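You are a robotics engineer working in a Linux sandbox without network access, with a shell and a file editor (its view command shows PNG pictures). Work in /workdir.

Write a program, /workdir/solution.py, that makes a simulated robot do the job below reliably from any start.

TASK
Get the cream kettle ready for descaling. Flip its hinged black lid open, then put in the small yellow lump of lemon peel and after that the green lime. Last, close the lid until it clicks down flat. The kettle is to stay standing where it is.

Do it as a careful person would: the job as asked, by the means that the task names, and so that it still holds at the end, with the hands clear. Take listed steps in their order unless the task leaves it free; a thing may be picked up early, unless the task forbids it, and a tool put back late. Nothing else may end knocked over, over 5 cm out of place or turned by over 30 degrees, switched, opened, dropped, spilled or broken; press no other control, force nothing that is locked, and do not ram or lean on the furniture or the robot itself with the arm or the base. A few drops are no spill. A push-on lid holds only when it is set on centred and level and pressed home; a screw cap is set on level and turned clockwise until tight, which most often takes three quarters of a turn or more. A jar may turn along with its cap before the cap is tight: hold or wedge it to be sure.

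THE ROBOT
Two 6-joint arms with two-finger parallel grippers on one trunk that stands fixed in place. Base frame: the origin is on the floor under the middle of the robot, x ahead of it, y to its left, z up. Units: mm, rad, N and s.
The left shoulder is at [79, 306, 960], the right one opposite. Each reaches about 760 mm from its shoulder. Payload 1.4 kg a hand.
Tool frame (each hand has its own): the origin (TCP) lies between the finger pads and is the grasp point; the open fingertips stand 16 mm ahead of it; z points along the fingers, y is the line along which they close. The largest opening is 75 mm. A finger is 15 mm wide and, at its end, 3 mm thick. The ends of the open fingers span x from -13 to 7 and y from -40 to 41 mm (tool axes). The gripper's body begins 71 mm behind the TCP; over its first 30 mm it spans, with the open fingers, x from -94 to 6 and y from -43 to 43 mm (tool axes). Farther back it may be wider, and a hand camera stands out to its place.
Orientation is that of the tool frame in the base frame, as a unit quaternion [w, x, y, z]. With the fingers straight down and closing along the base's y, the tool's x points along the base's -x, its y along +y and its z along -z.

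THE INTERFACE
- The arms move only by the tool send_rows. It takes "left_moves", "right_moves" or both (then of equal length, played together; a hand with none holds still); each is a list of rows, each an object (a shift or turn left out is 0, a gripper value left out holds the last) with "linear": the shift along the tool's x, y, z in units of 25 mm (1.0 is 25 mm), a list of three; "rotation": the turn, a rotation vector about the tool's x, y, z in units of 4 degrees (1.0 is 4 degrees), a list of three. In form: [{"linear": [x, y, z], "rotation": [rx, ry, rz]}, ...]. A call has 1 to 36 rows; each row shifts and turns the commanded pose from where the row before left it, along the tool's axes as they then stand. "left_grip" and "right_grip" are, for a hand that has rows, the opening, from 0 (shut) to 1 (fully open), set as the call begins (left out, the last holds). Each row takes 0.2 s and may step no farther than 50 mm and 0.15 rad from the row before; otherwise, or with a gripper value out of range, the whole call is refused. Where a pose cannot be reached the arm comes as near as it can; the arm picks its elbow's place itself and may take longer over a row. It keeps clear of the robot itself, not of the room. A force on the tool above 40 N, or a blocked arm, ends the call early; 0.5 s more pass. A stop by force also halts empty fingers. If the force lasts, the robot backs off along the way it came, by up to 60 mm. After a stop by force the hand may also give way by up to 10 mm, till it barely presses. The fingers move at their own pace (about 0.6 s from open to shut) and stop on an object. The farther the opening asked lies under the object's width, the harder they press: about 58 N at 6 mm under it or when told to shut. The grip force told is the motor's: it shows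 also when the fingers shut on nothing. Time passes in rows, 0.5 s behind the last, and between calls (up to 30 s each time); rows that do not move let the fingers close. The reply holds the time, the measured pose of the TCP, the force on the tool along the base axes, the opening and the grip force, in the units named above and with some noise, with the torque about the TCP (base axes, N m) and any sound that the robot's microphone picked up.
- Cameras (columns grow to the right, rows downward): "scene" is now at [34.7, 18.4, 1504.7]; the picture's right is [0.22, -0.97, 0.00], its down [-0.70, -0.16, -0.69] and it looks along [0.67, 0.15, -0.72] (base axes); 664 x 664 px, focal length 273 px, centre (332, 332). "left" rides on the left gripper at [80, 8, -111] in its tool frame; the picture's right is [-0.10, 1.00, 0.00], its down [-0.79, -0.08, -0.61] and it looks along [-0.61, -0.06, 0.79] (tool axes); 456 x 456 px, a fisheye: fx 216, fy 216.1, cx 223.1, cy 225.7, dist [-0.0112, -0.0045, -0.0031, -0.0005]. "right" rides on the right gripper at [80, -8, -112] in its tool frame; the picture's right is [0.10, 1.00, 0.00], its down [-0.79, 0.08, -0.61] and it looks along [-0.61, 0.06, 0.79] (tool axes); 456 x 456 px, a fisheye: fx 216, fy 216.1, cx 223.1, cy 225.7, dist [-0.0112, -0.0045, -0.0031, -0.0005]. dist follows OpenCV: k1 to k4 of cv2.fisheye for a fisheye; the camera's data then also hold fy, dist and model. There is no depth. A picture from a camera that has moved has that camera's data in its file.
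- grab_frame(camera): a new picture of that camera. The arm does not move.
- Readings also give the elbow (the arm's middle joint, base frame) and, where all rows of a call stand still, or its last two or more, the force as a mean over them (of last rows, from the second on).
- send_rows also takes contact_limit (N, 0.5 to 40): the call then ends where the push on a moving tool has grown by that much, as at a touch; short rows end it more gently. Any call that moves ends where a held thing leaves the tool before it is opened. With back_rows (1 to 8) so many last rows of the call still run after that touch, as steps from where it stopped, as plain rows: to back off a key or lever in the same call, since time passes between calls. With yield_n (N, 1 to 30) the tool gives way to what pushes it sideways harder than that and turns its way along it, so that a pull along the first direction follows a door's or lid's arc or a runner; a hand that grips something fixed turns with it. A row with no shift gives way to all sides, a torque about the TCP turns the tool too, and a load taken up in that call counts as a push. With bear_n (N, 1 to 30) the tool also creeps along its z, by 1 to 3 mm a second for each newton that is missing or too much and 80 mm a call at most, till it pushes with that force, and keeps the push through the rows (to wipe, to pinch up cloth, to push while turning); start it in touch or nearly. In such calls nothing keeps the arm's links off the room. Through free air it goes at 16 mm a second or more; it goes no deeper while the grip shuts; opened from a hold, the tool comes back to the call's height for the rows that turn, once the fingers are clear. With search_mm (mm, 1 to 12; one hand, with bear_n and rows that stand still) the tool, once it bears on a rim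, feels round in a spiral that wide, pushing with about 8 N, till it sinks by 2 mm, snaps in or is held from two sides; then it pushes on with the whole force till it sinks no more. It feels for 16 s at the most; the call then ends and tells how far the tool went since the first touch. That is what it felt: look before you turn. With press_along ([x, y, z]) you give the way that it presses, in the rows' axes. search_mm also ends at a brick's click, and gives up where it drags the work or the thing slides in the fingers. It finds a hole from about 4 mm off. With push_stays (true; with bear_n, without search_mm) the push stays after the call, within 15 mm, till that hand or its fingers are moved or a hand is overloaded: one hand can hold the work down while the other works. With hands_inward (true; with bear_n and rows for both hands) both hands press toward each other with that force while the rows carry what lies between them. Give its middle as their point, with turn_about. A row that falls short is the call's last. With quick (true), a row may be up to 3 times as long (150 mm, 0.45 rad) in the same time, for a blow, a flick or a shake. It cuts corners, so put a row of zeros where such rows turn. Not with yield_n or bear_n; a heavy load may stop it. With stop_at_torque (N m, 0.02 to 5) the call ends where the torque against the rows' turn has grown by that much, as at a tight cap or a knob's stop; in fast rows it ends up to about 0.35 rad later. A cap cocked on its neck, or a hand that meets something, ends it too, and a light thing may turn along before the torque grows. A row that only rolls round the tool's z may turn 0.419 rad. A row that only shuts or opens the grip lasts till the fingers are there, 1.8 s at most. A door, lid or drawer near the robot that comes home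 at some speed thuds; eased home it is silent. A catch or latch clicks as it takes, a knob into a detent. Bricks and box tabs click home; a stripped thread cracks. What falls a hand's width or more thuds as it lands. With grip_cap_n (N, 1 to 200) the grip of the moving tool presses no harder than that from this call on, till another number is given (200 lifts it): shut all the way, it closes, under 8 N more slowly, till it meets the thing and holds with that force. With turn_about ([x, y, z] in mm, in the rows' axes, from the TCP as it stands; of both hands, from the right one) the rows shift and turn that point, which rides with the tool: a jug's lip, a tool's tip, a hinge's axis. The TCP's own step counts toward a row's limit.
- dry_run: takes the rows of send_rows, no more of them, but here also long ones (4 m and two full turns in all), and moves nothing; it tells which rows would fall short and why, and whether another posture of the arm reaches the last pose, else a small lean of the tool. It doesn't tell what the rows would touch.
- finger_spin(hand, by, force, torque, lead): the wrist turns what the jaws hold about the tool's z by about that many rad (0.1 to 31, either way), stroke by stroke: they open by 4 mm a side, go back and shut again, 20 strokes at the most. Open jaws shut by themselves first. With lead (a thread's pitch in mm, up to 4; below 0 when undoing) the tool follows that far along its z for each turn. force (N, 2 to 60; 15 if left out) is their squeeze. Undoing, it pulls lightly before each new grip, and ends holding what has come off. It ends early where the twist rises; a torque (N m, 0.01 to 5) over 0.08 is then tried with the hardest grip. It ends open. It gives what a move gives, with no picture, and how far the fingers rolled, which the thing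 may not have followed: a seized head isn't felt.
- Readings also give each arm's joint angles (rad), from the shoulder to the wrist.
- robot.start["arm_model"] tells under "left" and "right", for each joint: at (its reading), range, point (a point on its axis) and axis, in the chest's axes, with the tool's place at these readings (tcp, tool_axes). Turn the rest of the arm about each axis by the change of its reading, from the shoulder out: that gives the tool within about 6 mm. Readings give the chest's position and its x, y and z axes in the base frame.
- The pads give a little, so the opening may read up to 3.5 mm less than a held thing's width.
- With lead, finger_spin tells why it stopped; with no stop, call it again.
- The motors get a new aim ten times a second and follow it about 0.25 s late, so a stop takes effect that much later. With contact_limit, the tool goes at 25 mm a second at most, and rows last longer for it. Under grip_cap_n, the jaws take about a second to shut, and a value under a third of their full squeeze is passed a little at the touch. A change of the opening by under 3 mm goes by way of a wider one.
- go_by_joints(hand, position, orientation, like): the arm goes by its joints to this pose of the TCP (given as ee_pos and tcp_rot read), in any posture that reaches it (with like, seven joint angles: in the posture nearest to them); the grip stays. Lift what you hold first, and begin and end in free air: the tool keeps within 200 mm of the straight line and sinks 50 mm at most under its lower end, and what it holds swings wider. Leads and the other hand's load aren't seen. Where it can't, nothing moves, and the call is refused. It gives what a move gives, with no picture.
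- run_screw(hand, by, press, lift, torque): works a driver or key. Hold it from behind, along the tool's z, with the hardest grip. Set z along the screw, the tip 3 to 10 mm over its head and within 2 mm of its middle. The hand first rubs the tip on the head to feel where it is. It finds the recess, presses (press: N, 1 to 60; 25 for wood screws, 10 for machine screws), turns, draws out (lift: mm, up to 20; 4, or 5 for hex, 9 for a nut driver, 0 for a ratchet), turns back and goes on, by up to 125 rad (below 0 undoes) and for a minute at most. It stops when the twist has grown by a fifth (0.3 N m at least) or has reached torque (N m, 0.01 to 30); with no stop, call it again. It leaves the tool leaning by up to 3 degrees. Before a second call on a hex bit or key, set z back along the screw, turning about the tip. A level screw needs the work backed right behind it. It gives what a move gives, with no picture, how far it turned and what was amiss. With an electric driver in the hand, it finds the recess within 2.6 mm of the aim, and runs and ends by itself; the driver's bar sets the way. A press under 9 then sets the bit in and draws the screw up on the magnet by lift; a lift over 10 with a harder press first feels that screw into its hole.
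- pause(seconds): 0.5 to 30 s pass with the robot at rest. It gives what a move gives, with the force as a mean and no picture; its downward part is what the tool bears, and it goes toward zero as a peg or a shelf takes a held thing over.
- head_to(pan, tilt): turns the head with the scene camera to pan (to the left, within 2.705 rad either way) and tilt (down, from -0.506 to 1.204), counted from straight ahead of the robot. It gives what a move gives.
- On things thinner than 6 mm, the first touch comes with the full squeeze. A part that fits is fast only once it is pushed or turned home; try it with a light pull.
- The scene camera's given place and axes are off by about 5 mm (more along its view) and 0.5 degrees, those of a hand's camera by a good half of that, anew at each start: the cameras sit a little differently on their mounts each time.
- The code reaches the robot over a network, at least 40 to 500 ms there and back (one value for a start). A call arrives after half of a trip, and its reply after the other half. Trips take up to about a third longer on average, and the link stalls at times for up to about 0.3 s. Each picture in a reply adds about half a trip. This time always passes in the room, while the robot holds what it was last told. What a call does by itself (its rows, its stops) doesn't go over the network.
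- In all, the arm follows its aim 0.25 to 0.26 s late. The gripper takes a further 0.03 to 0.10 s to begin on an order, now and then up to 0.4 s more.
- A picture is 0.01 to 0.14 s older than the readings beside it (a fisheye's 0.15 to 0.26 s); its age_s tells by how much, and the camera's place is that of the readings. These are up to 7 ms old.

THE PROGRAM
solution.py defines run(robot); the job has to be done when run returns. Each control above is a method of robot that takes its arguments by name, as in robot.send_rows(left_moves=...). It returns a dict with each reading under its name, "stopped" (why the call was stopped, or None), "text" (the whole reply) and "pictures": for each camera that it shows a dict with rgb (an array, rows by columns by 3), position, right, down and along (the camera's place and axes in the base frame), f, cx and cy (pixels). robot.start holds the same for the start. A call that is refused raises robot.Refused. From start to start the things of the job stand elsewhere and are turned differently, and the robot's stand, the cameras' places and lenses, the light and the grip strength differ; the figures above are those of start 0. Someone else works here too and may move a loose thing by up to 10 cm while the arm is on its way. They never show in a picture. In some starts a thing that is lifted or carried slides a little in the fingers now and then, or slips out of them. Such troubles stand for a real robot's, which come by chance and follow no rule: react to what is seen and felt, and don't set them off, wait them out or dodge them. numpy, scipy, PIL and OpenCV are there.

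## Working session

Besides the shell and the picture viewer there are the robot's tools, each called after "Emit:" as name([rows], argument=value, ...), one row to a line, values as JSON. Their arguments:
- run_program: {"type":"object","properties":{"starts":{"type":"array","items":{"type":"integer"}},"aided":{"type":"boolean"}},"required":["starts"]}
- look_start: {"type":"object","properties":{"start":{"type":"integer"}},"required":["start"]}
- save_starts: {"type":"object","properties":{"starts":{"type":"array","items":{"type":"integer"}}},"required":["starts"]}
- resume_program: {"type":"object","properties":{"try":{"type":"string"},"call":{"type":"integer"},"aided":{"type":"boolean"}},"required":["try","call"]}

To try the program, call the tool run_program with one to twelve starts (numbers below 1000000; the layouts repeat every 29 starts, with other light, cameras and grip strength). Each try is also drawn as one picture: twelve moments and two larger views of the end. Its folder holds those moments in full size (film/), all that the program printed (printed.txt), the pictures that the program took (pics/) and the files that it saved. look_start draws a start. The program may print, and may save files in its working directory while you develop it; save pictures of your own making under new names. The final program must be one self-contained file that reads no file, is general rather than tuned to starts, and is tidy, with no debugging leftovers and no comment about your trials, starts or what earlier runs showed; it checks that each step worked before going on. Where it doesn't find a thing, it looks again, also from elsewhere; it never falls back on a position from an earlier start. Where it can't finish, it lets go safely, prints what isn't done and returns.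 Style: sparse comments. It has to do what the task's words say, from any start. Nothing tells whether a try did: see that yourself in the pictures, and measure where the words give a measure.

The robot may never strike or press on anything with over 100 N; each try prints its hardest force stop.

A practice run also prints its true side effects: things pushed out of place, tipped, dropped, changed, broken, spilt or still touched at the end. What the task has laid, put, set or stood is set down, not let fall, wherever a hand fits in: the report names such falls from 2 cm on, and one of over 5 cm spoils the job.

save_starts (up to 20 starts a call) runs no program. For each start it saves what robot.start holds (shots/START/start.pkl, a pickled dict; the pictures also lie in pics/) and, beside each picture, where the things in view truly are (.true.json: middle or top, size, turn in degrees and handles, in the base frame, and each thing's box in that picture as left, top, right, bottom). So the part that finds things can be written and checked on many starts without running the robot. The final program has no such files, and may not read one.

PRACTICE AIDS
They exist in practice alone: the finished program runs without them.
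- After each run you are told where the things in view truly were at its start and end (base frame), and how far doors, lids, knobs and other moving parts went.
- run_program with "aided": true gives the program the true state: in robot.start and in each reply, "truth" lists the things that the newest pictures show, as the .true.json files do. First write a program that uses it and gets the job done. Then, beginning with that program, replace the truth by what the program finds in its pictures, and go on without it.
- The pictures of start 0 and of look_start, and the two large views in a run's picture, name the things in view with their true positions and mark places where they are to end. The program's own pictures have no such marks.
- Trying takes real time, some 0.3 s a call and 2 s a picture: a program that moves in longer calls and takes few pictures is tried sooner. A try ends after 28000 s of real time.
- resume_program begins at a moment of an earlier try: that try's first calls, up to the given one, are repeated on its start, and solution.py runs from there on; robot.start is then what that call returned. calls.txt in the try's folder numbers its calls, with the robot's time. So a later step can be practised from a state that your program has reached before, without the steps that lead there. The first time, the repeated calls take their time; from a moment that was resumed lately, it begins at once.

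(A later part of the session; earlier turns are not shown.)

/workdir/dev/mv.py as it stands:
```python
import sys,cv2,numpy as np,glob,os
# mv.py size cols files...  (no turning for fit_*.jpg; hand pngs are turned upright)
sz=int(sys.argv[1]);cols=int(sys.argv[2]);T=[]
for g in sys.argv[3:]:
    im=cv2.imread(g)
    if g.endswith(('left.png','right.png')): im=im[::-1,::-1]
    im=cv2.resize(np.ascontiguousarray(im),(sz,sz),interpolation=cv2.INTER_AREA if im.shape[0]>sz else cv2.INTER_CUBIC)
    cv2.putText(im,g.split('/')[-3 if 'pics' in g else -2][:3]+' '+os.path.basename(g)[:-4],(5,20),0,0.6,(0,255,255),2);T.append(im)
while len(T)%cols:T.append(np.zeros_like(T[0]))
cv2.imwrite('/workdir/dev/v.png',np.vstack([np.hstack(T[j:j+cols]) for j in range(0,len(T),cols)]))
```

View /workdir/dev/v.png

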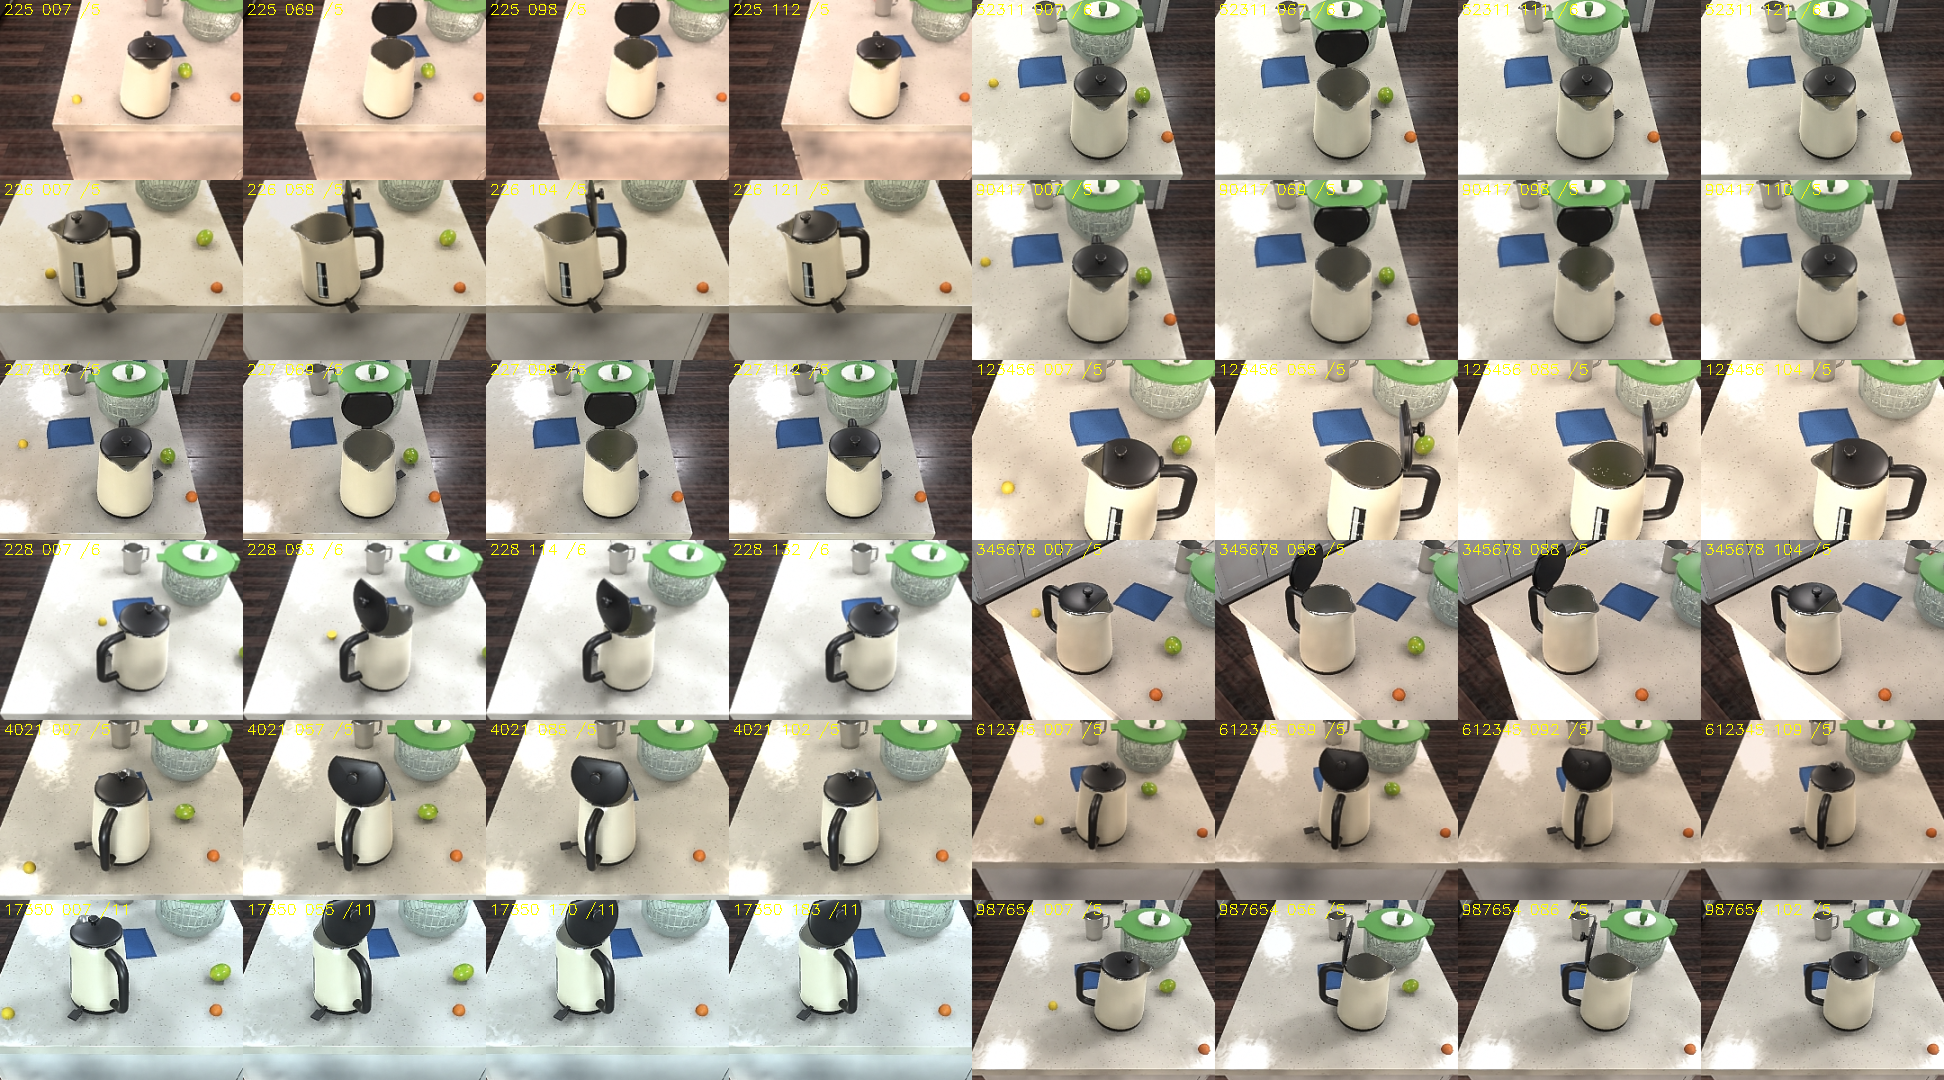

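```bash
cd /workdir; ls runs/040_start17350 runs/040_start17350/pics | head -150 | tr '\n' ' '; echo; cat runs/040_start17350/printed.txt; sed -n 55,85p runs/040_start17350/calls.txt | cut -c1-260; python3 dev/mv.py 456 3 runs/040_start17350/pics/090_left.png runs/040_start17350/pics/093_left.png runs/040_start17350/pics/101_scene.png runs/040_start228/pics/041_left.png runs/040_start228/pics/045_left.png runs/040_start228/pics/053_scene.png
```

```text
runs/040_start17350: calls.txt film film.png pics printed.txt solution.py  runs/040_start17350/pics: 000_left.json 000_left.png 000_right.json 000_right.png 000_scene.json 000_scene.png 007_scene.json 007_scene.png 010_left.json 010_left.png 012_left.json 012_left.png 020_left.json 020_left.png 026_scene.json 026_scene.png 029_left.json 029_left.png 032_left.json 032_left.png 036_left.json 036_left.png 040_left.json 040_left.png 043_left.json 043_left.png 045_left.json 045_left.png 055_scene.json 055_scene.png 058_right.json 058_right.png 060_right.json 060_right.png 066_right.json 066_right.png 070_right.json 070_right.png 078_scene.json 078_scene.png 081_left.json 081_left.png 084_left.json 084_left.png 090_left.json 090_left.png 093_left.json 093_left.png 101_scene.json 101_scene.png 103_left.json 103_left.png 106_left.json 106_left.png 110_right.json 110_right.png 112_right.json 112_right.png 115_scene.json 115_scene.png 117_left.json 117_left.png 120_left.json 120_left.png 123_right.json 123_right.png 126_right.json 126_right.png 129_scene.json 129_scene.png 131_left.json 131_left.png 133_left.json 133_left.png 137_right.json 137_right.png 139_right.json 139_right.png 143_scene.json 143_scene.png 145_left.json 145_left.png 147_left.json 147_left.png 151_right.json 151_right.png 153_right.json 153_right.png 157_scene.json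 157_scene.png 159_left.json 159_left.png 161_left.json 161_left.png 165_right.json 165_right.png 167_right.json 167_right.png 170_scene.json 170_scene.png 172_left.json 172_left.png 174_left.json 174_left.png 178_right.json 178_right.png 180_right.json 180_right.png 183_scene.json 183_scene.png 
Trouble: the left arm was stopped: stopped in row 18 (left hand): the held thing left the tool; the commanded pose is now the measured one
Trouble: the lime is not in the kettle
Trouble: the lime is not in the kettle
Trouble: the lime is not in the kettle
Trouble: the lime is not in the kettle
Trouble: the lime is not in the kettle
Trouble: the lime is not in the kettle
Not done: put in the lime, close the lid.
55 108.1 s grab_frame
56 114.2 s send_rows
57 117.9 s send_rows
58 119.1 s send_rows
59 122.0 s send_rows
60 126.7 s send_rows
61 126.8 s grab_frame
62 134.4 s send_rows
63 134.5 s grab_frame
64 136.3 s send_rows
65 137.4 s send_rows
66 137.6 s grab_frame
67 139.2 s send_rows
68 140.2 s send_rows
69 141.4 s send_rows
70 142.9 s send_rows
71 143.0 s grab_frame
72 146.2 s send_rows
73 148.9 s send_rows
74 149.0 s grab_frame
75 155.0 s send_rows
76 156.2 s send_rows
77 158.1 s send_rows
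78 163.6 s send_rows
79 164.5 s go_by_joints
80 164.6 s grab_frame
81 171.3 s send_rows
82 171.4 s grab_frame
83 174.0 s send_rows
84 174.2 s grab_frame
85 178.9 s send_rows
```

View /workdir/dev/v.png

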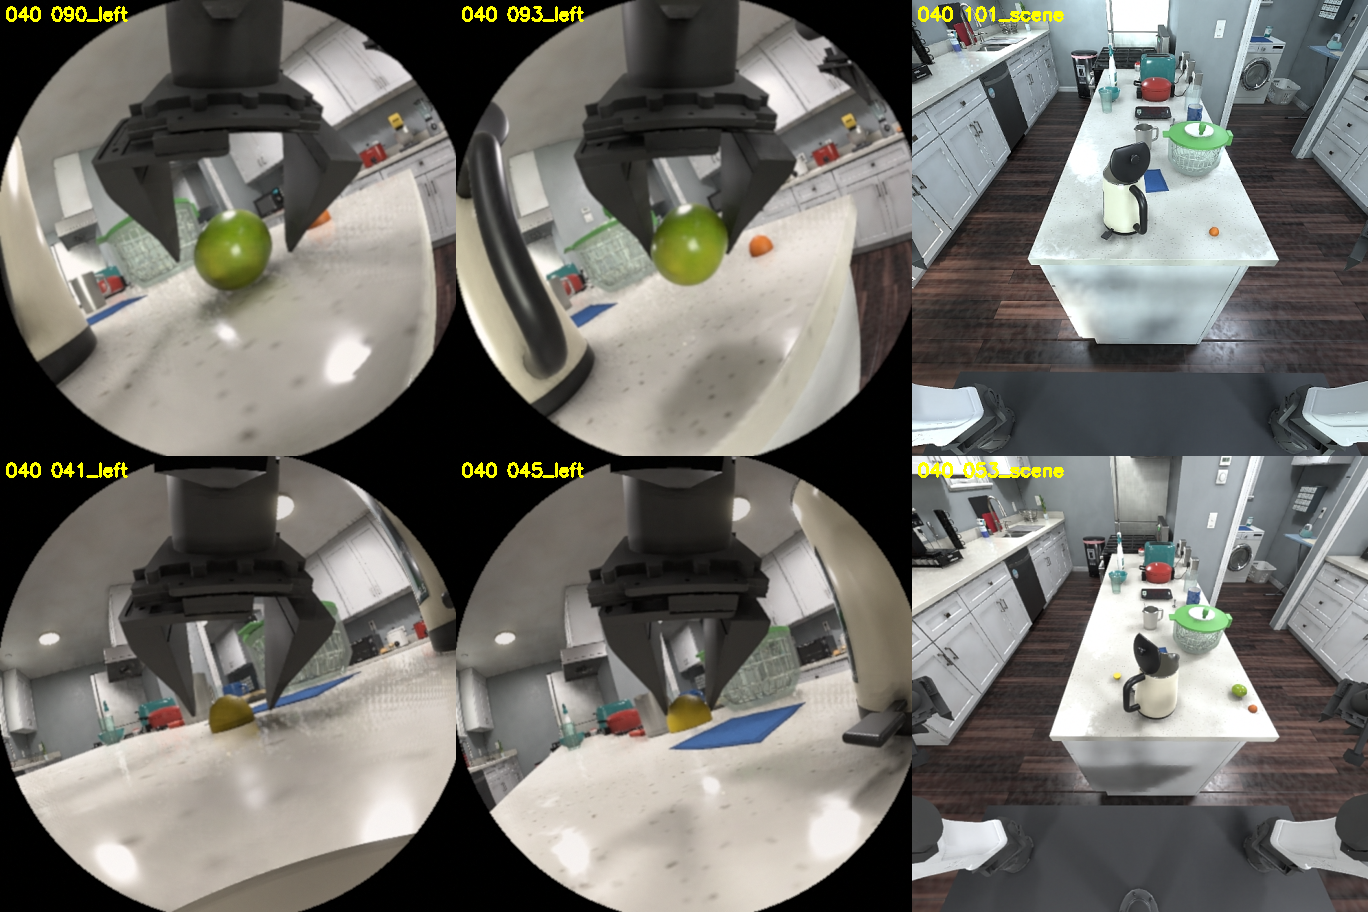

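```bash
cd /workdir; cat src/e_job.py
```

```text
# ---------------------------------------------------------------- the job

STAYS_OPEN = 74 * DEG
FLAT = 3 * DEG
FRUIT_SQUEEZE = 18.0  # N; a hard grip crushes the lime


class Job:
    def __init__(self, robot):
        self.robot, self.room = robot, Room()
        self.arms = self.room.arms
        self.arms.update({side: Arm(robot, side, self.room) for side in SIDES})
        self.over_mouth = set()
        self.tries = 0
        self.taken_from = self.knob_hold = None

    def alone(self, side):
        """That arm, with the other one out of its way."""
        for arm in self.arms.values():
            if arm.side != side:
                arm.park()
        return self.arms[side]

    def check_reach(self, arm, p, axes):
        """Asks for a new plan where the arm's error, known by now, spoils this one. Later tries make do."""
        if self.tries == 0 and not arm.reaches(p, axes):
            raise Trouble(f"the {arm.side} arm falls short")

    def out_of_reach(self, what):
        """The next try plans more hopefully."""
        for arm in self.arms.values():
            arm.forget(0.6)
        return Trouble(f"no hand can {what}")

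    # Looking

    def survey(self):
        """Parks the hands and sees from the head where things are."""
        for arm in self.arms.values():
            arm.park()
        for pan, tilt in ((None, None), (0.35, 0.75), (-0.35, 0.75), (0.0, 1.0)):
            if pan is not None:
                self.robot.head_to(pan=pan, tilt=tilt)
            picture = Picture(self.robot.grab_frame(camera="scene")["pictures"]["scene"])
            fit = self.room.kettle and fit_from_head(picture, self.room.kettle)
            if not fit or fit.quality < 0.68:
                fit = max(filter(None, [find_kettle(picture), fit]), key=lambda each: each.quality)
            dbg_fit("survey", fit)  #DEV
            if fit.quality > 0.55:
                self.room.kettle = fit.found()
                self.room.things = find_things(picture, self.room.kettle)
                self.room.used_places += [thing.centre for thing in self.room.things.values()]
                self.room.posts = find_posts(picture) or self.room.posts
                dbg_room(self.room)  #DEV
                return
        raise Trouble("the kettle is not to be seen")

    def new_fit(self, arm, lid_spread):
        p, axes = arm.pose
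        return KettleFit(arm.look(), self.room.kettle, p - axes @ WRIST_TO_TCP, [9, 9, 9, 0.05, 0.05, 0.05, lid_spread])

    def sight_kettle(self, arm, first=False, lid_spread=1e-4):
        """Learns from a hand's camera how that hand truly stands to the kettle."""
        fit = self.new_fit(arm, lid_spread).search(first)
        if not first and fit.quality < 0.6:
            fit.search(True)
        dbg_fit("sight " + arm.side, fit)  #DEV
        believed, seen = arm.pose, fit.put_right(*arm.pose)
        if fit.quality < 0.4 or norm(seen[0] - arm.reading[0]) > 48:
            arm.forget(1)
            raise Trouble("the hand's camera doesn't show the kettle where it was")
        arm.learn(*seen)
        dbg("   learnt", arm.twist[3:] / DEG, arm.shift, "moved", seen[0] - believed[0], "left", turn_of(seen[1] @ arm.pose[1].T) / DEG)  #DEV
        fit.picture.carry(believed, arm.pose)
        return fit

    def sight_fruit(self, arm, thing, within):
        """How far from its expected place a hand's camera sees a fruit on the counter."""
        blobs = [(blob.doubt(thing.name, blob.abreast(thing.centre)), blob) for blob in find_blobs(arm.look())
                 if norm(blob.by_size(thing.name) - thing.centre) < within]
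        doubt, blob = min(blobs, key=lambda each: each[0], default=(np.inf, None))
        dbg("sight fruit", thing.name, doubt, blob and thing.centre - blob.by_size(thing.name), blob and (blob.major / blob.minor, blob.on_light, blob.green_to_red, blob.vividness))  #DEV
        if doubt > 14:
            raise Trouble(f"the {thing.name} is not where it was")
        return blob.by_size(thing.name) - thing.centre

    def sight_load(self, arm, name, picture):
        """Checks that the hand still has the fruit, and notes where in the fingers."""
        p, axes = arm.pose
        expected = p + axes @ arm.load[:3]
        seen = [blob.abreast(expected) for blob in find_blobs(picture) if norm(blob.by_size(name) - expected) < 40]
        if seen:
            arm.load[:3] = axes.T @ (min(seen, key=lambda centre: norm(centre - expected)) - p)
        dbg("load", len(seen), arm.load, arm.width)  #DEV
        self.feel_load(arm, name)

    def feel_load(self, arm, name):
        if arm.width < 0.55 * SIZES[name][2]:
            arm.load = None
            raise Trouble(f"the hand doesn't have the {name}")

    def look_round(self, name):
        """Looks for a fruit with the hands' cameras, from both sides of the kettle. True if it is found."""
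        for side, (p, axes) in [(side, view) for side in SIDES for view in plan_views(self.room, side)]:
            arm = self.alone(side)
            arm.travel(p, axes)
            try:
                picture = self.sight_kettle(arm, first=True).picture
            except Trouble:
                picture = arm.look()
            seen = find_things(picture, self.room.kettle)
            if name in seen:
                self.room.things[name] = seen[name]
                return True
        return False

    # The lid

    def take_knob(self, arm, hold):
        kettle = self.room.kettle
        loose = 0.06 if kettle.lid > FLAT else 1e-4
        for first, back in ((True, 1.0), (False, 0.35)):
            p, axes = (v[0] for v in knob_poses(kettle, *hold, [kettle.lid]))
            if first:
                arm.travel(p + axes @ BACK_OFF, axes, KNOB_OPENING)
            else:
                arm.settle(p + back * axes @ BACK_OFF, axes, within=4, tries=1)
            kettle.lid = self.sight_kettle(arm, first, loose).lid
            self.check_reach(arm, *knob_poses(kettle, *hold, np.linspace(0, hold[3], 6)))
        arm.settle(*(v[0] for v in knob_poses(kettle, *hold, [kettle.lid])), step=8)
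        dbg_look(arm, "at knob")  #DEV
        arm.grip(0, 15)
        if not 15 < arm.width < 30:
            raise Trouble("the fingers missed the knob")
        self.knob_hold = arm, hold

    def swing_lid(self, goal):
        """Turns the lid by the knob, which keeps the place in the fingers that it has now."""
        (arm, hold), kettle = self.knob_hold, self.room.kettle
        angles = np.linspace(kettle.lid, goal, int(abs(goal - kettle.lid) / (3 * DEG)) + 2)
        knobs, axes = kettle.to_base(swung(KNOB, angles)), knob_poses(kettle, *hold, angles)[1]
        turns = axes @ axes[0].T
        p0 = arm.pose[0]  #DEV
        arm.follow(knobs + turns @ (arm.pose[0] - knobs[0]), turns @ arm.pose[1])
        kettle.lid = goal
        dbg("swing", goal / DEG, knobs[-1] + turns[-1] @ (p0 - knobs[0]) - arm.pose[0])  #DEV
        if arm.width < 8:
            raise Trouble("the knob slipped out of the fingers")

    def leave_knob(self):
        arm, self.knob_hold = self.knob_hold[0], None
        arm.grip(KNOB_OPENING)
        p, axes = arm.pose
        arm.follow(p + axes @ BACK_OFF, axes)
        return arm

    def open_by_knob(self, plan):
        arm = self.arms[plan.side]
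        self.take_knob(arm, plan.hold)
        for goal in LID_OPEN + np.array([-2, -1, 1, 3]) * DEG:
            self.swing_lid(goal)
            self.room.kettle.lid = self.sight_kettle(arm, False, 0.1).lid
            if self.room.kettle.lid > STAYS_OPEN + 3.5 * DEG:
                break
        self.leave_knob()

    def open_with_two_hands(self, plan):
        kettle, pusher = self.room.kettle, self.arms[plan.side]
        handover = plan.lift.hold[3]
        self.take_knob(self.arms[plan.lift.side], plan.lift.hold)
        self.swing_lid(handover)
        p, axes = push_poses(kettle, plan.axes, plan.sideways, [plan.entry, handover - 3 * DEG])
        ahead = axes[0, :, 2]
        pusher.travel(p[0] - 75 * ahead, axes[0], 0)
        self.sight_kettle(pusher, True, 0.06)
        self.check_reach(pusher, *push_poses(kettle, plan.axes, plan.sideways, [plan.entry, 78 * DEG]))
        pusher.settle(p[0] - 40 * ahead, axes[0], within=3, tries=1)
        self.sight_kettle(pusher, False, 0.06)
        pusher.settle(p[0], axes[0], within=3, tries=1, step=8)
        pusher.follow(p[1], axes[1], 5)
        dbg_look(pusher, "under lid")  #DEV
        self.leave_knob().park()
        kettle.lid = handover
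        for goal in (80 * DEG, 85 * DEG, 90 * DEG):
            p, axes = push_poses(kettle, plan.axes, plan.sideways, np.linspace(kettle.lid, goal, 12))
            pusher.follow(p, axes, 6)
            p, axes = push_poses(kettle, plan.axes, plan.sideways, [60 * DEG])
            pusher.follow(p, axes, 8, rests=3)
            kettle.lid = LID_OPEN
            if self.lid_seen_by(pusher) > STAYS_OPEN:
                break
            kettle.lid = 60 * DEG
        pusher.follow(p[0] - 75 * ahead, axes[0])

    def lid_seen_by(self, arm):
        fit = self.new_fit(arm, 0.1).search(False).find_lid().refine([4, 3, 2])
        dbg_fit("lid by " + arm.side, fit)  #DEV
        return fit.lid

    def open_lid(self):
        if self.room.kettle.is_open:
            return
        self.room.kettle.lid = 0.0
        plan = cheapest(plan_knob(self.room, side, LID_OPEN) for side in SIDES)
        pair = cheapest(plan_two_hands(self.room, side) for side in SIDES) if plan.cost > 3 else Plan()
        dbg("open", vars(plan), vars(pair))  #DEV
        if pair.cost + 1 < plan.cost:
            self.open_with_two_hands(pair)
        elif plan.cost < np.inf:
            self.open_by_knob(plan)
        else:
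            raise self.out_of_reach("swing the lid")
        self.survey()
        if not self.room.kettle.is_open:
            raise Trouble("the lid didn't stay open")

    def close_by_hook(self, plan):
        arm, kettle = self.arms[plan.side], self.room.kettle
        p, axes = hook_poses(kettle, *plan.hook)
        arm.travel(p[0], axes[0], FULL_OPENING)
        kettle.lid = self.sight_kettle(arm, True, 0.06).lid
        p, axes = hook_poses(kettle, *plan.hook)
        self.check_reach(arm, p, axes)
        arm.settle((p[0] + p[1]) / 2, axes[0], within=3, tries=1)
        kettle.lid = self.sight_kettle(arm, False, 0.06).lid
        p, axes = hook_poses(kettle, *plan.hook)
        arm.settle(p[1], axes[1], within=2, tries=2, step=8)
        dbg_look(arm, "hook")  #DEV
        arm.follow(p[2:], axes[2:], 5, rests=3)
        kettle.lid = 0.0
        return arm

    def press_lid(self):
        plan = cheapest(plan_press(self.room, side) for side in SIDES)
        if plan.cost == np.inf:
            raise self.out_of_reach("press the lid")
        arm = self.alone(plan.side)
        arm.travel(plan.p[0], plan.axes, 10)
        self.sight_kettle(arm, True, 0.05)
        arm.settle(plan.p[0] - 20 * UP, plan.axes, within=3, tries=1)
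        arm.follow(plan.p[1] - 6 * UP, plan.axes, 4)
        arm.follow(plan.p[0], plan.axes)
        return arm

    def close_lid(self):
        for arm in self.arms.values():
            arm.heard = ""
        if self.room.kettle.is_open:
            plan = cheapest(plan_knob(self.room, side, LID_OPEN) for side in SIDES)
            hook = cheapest(plan_hook(self.room, side) for side in SIDES) if plan.cost > 3 else Plan()
            dbg("close", vars(plan), vars(hook))  #DEV
            if hook.cost + 1 < plan.cost:
                arm = self.close_by_hook(hook)
            elif plan.cost < np.inf:
                self.take_knob(self.arms[plan.side], plan.hold)
                self.swing_lid(0.0)
                for beyond in (-2 * DEG, -4 * DEG):
                    if "click" not in self.knob_hold[0].heard:
                        self.swing_lid(beyond)
                self.room.kettle.lid = 0.0
                arm = self.leave_knob()
            else:
                raise self.out_of_reach("swing the lid")
        else:
            arm = self.press_lid()
        lid = self.lid_seen_by(arm)
        if lid > FLAT * (2 if "click" in arm.heard else 1):
            raise Trouble("the lid isn't down flat")
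        self.survey()
        if self.room.kettle.lid > 15 * DEG:
            raise Trouble("the lid isn't shut")

    # The fruit

    def pick(self, arm, thing, plan):
        p, axes, name = plan.p, plan.axes, thing.name
        arm.settle(p + 0.45 * (plan.hover - p), axes, within=3, tries=1)
        arm.shift -= self.sight_fruit(arm, thing, 25)
        arm.settle(p + 0.15 * (plan.hover - p), axes, tries=2, step=8)
        sink = 5 * UP * (name == PEEL)
        arm.follow(p - sink, axes, 5)
        arm.shift -= self.sight_fruit(arm, thing, 25)
        dbg("at fruit", p - arm.pose[0], axes.T @ (p - arm.pose[0]))  #DEV
        if norm(p - arm.pose[0]) > 4:
            arm.follow(p - sink, axes, 5)
        arm.grip(0, FRUIT_SQUEEZE)
        if not 0.8 * thing.size[2] < arm.width < thing.size[0] + 5:
            raise Trouble(f"the fingers missed the {name}")
        held = arm.pose[1].T @ (thing.centre - arm.pose[0]) * [1, 0, 1]
        arm.load, self.taken_from = np.append(held, thing.size[0] / 2), self.room.things.pop(name)
        self.over_mouth.discard(name)
        arm.follow(np.array([p + 15 * UP, plan.hover]), axes, 10)
        self.sight_load(arm, name, arm.look())
        if arm.width < 0.82 * thing.size[1] and self.tries < 3:
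            raise Trouble(f"the {name} is held by its edge only")

    def drag(self, arm, thing, plan):
        arm.settle(plan.p + 0.5 * (plan.hover - plan.p), plan.axes, within=3, tries=1)
        arm.shift -= self.sight_fruit(arm, thing, 25)
        arm.settle(plan.p + 9 * UP, plan.axes, within=2, tries=2, step=8)
        dbg_look(arm, "over")  #DEV
        pressed = plan.p - 6 * UP
        arm.follow(np.array([pressed, pressed + plan.pull, pressed + plan.pull + 45 * UP]), plan.axes, 4)
        thing.centre = thing.centre + 0.6 * plan.pull
        thing.centre = thing.centre + self.sight_fruit(arm, thing, 60) * [1, 1, 0]
        dbg("dragged", plan.pull, thing.centre, _S["truth"][thing.name]["centre"])  #DEV

    def set_down(self, arm, spot):
        """Lays the fruit that the arm holds on the counter."""
        plan = plan_pick(self.room, arm.side, spot)
        if plan.cost == np.inf:
            raise self.out_of_reach(f"lay the {spot.name} down")
        p = grasp_point(spot, plan.axes, arm.load[:3], plan.opening)
        arm.travel(plan.hover, plan.axes)
        arm.follow(p - 4 * UP, plan.axes, 6, rests=2)
        dbg_look(arm, "set down")  #DEV
        arm.grip(plan.opening)
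        arm.load = None
        arm.follow(np.array([p + 8 * UP, plan.hover]), plan.axes, 10)

    def fetch(self, name):
        """Gets a fruit into a hand that can bring it to the kettle, and returns the plan for that, or None if it is nowhere."""
        load = np.append(HOLDS[name][0], SIZES[name][0] / 2)
        drops = {side: plan_drop(self.room, side, load, SIZES[name][1]) for side in SIDES}
        for count in range(16):
            if cheapest(drops.values()).cost == np.inf:
                raise self.out_of_reach(f"bring the {name} over the kettle")
            if name not in self.room.things and not self.look_round(name):
                return None
            thing = self.room.things[name]
            picks = [plan_pick(self.room, side, thing) for side in SIDES]
            pick = min(picks, key=lambda each: each.cost + min(drops[each.side].cost, 100))
            drag = cheapest(plan_drag(self.room, side, thing) for side in SIDES) if pick.cost > 7.5 + count / 2 else Plan()
            plan = drag if drag.cost < np.inf else pick
            dbg("fetch", name, [p.cost for p in picks], {s: d.cost for s, d in drops.items()})  #DEV
            dbg_plan(plan)  #DEV
            if plan.cost == np.inf:
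                break
            arm = self.alone(plan.side)
            arm.travel(plan.hover, plan.axes, plan.opening)
            shift = arm.shift.copy()
            arm.shift -= self.sight_fruit(arm, thing, 28 + 10 * min(self.tries, 3))
            if not arm.reaches(plan.p + 5 * UP, plan.axes):
                continue
            if plan is drag:
                self.drag(arm, thing, plan)
                continue
            self.pick(arm, thing, plan)
            # What was corrected sideways may as well have been the fruit's place as the arm's.
            arm.shift[:2] = (arm.shift + shift)[:2] / 2
            drops[arm.side] = plan_drop(self.room, arm.side, arm.load, arm.width)
            if drops[arm.side].cost < np.inf:
                return drops[arm.side]
            relay = plan_relay(self.room, name)
            dbg("relay", relay.cost, relay.cost < 99 and relay.spot.centre)  #DEV
            if relay.cost == np.inf:
                break
            self.set_down(arm, relay.spot)
            self.survey()
        raise self.out_of_reach(f"get at the {name}")

    def drop(self, name, plan):
        arm, kettle = self.arms[plan.side], self.room.kettle
        dbg_plan(plan)  #DEV
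        way, axes = drop_poses(kettle, plan.place, plan.axes, arm.load[:3])
        arm.travel(way[0], plan.axes)
        self.over_mouth.add(name)
        self.sight_load(arm, name, self.sight_kettle(arm, True, 0.03).picture)
        self.check_reach(arm, way[3], plan.axes)
        arm.settle(way[1], plan.axes, within=4, tries=1)
        self.sight_load(arm, name, self.sight_kettle(arm, False, 0.03).picture)
        way, axes = drop_poses(kettle, plan.place, plan.axes, arm.load[:3])
        arm.follow(way[2:], axes[2:], 12)
        arm.settle(way[3], plan.axes, within=3, tries=2)
        dbg_look(arm, "release")  #DEV
        self.feel_load(arm, name)
        arm.grip(plan.opening)
        arm.load = None
        arm.play([], rests=2)
        arm.follow(way[2::-1], axes[2::-1])

    def put_in(self, name):
        self.open_lid()
        plan = self.fetch(name)
        if plan:
            self.drop(name, plan)
            self.survey()
        if name in self.room.things or name not in self.over_mouth:
            raise Trouble(f"the {name} is not in the kettle")

    # Going on after trouble

    def raise_hands(self):
        self.robot.head_to(pan=0.0, tilt=0.82)
        for arm in self.arms.values():
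            p, axes = arm.pose
            if p[2] < COUNTER + 60:
                arm.follow([p[0], p[1], COUNTER + 70], axes, 30, rests=0)
        self.survey()

    def recover(self):
        """Lets go of the lid, backs the hands away, lays down what they carry and looks again."""
        if self.knob_hold:
            self.leave_knob()
        for arm in self.arms.values():
            if not arm.parked:
                if arm.load is not None:
                    arm.grip(0, FRUIT_SQUEEZE)
                    if arm.width < 12:
                        arm.load = None
                if arm.load is None and 3 < arm.width < KNOB_OPENING - 10:
                    arm.grip(KNOB_OPENING)
                arm.follow(*plan_escape(self.room, arm.side, *arm.pose, arm.width, arm.load))
                if arm.load is not None:
                    self.over_mouth.discard(self.taken_from.name)
                    self.set_down(arm, self.taken_from)
        self.survey()

    def attempt(self, step, tries=7):
        for self.tries in range(tries):
            try:
                if self.tries:
                    self.recover()
                step()
                return True
            except (Trouble, self.robot.Refused) as trouble:
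                print(f"Trouble: {trouble}")
        return False


def run(robot):
    job = Job(robot)
    steps = {"find the kettle": job.raise_hands, "open the lid": job.open_lid,
             "put in the lemon peel": lambda: job.put_in(PEEL), "put in the lime": lambda: job.put_in(LIME),
             "close the lid": job.close_lid}
    for done, step in enumerate(steps.values()):
        if not job.attempt(step):
            job.attempt(job.recover, 2)
            print("Not done: " + ", ".join(list(steps)[done:]) + ".")
            return
    print("Done: the lemon peel and the lime are in the kettle, and its lid is shut.")
```

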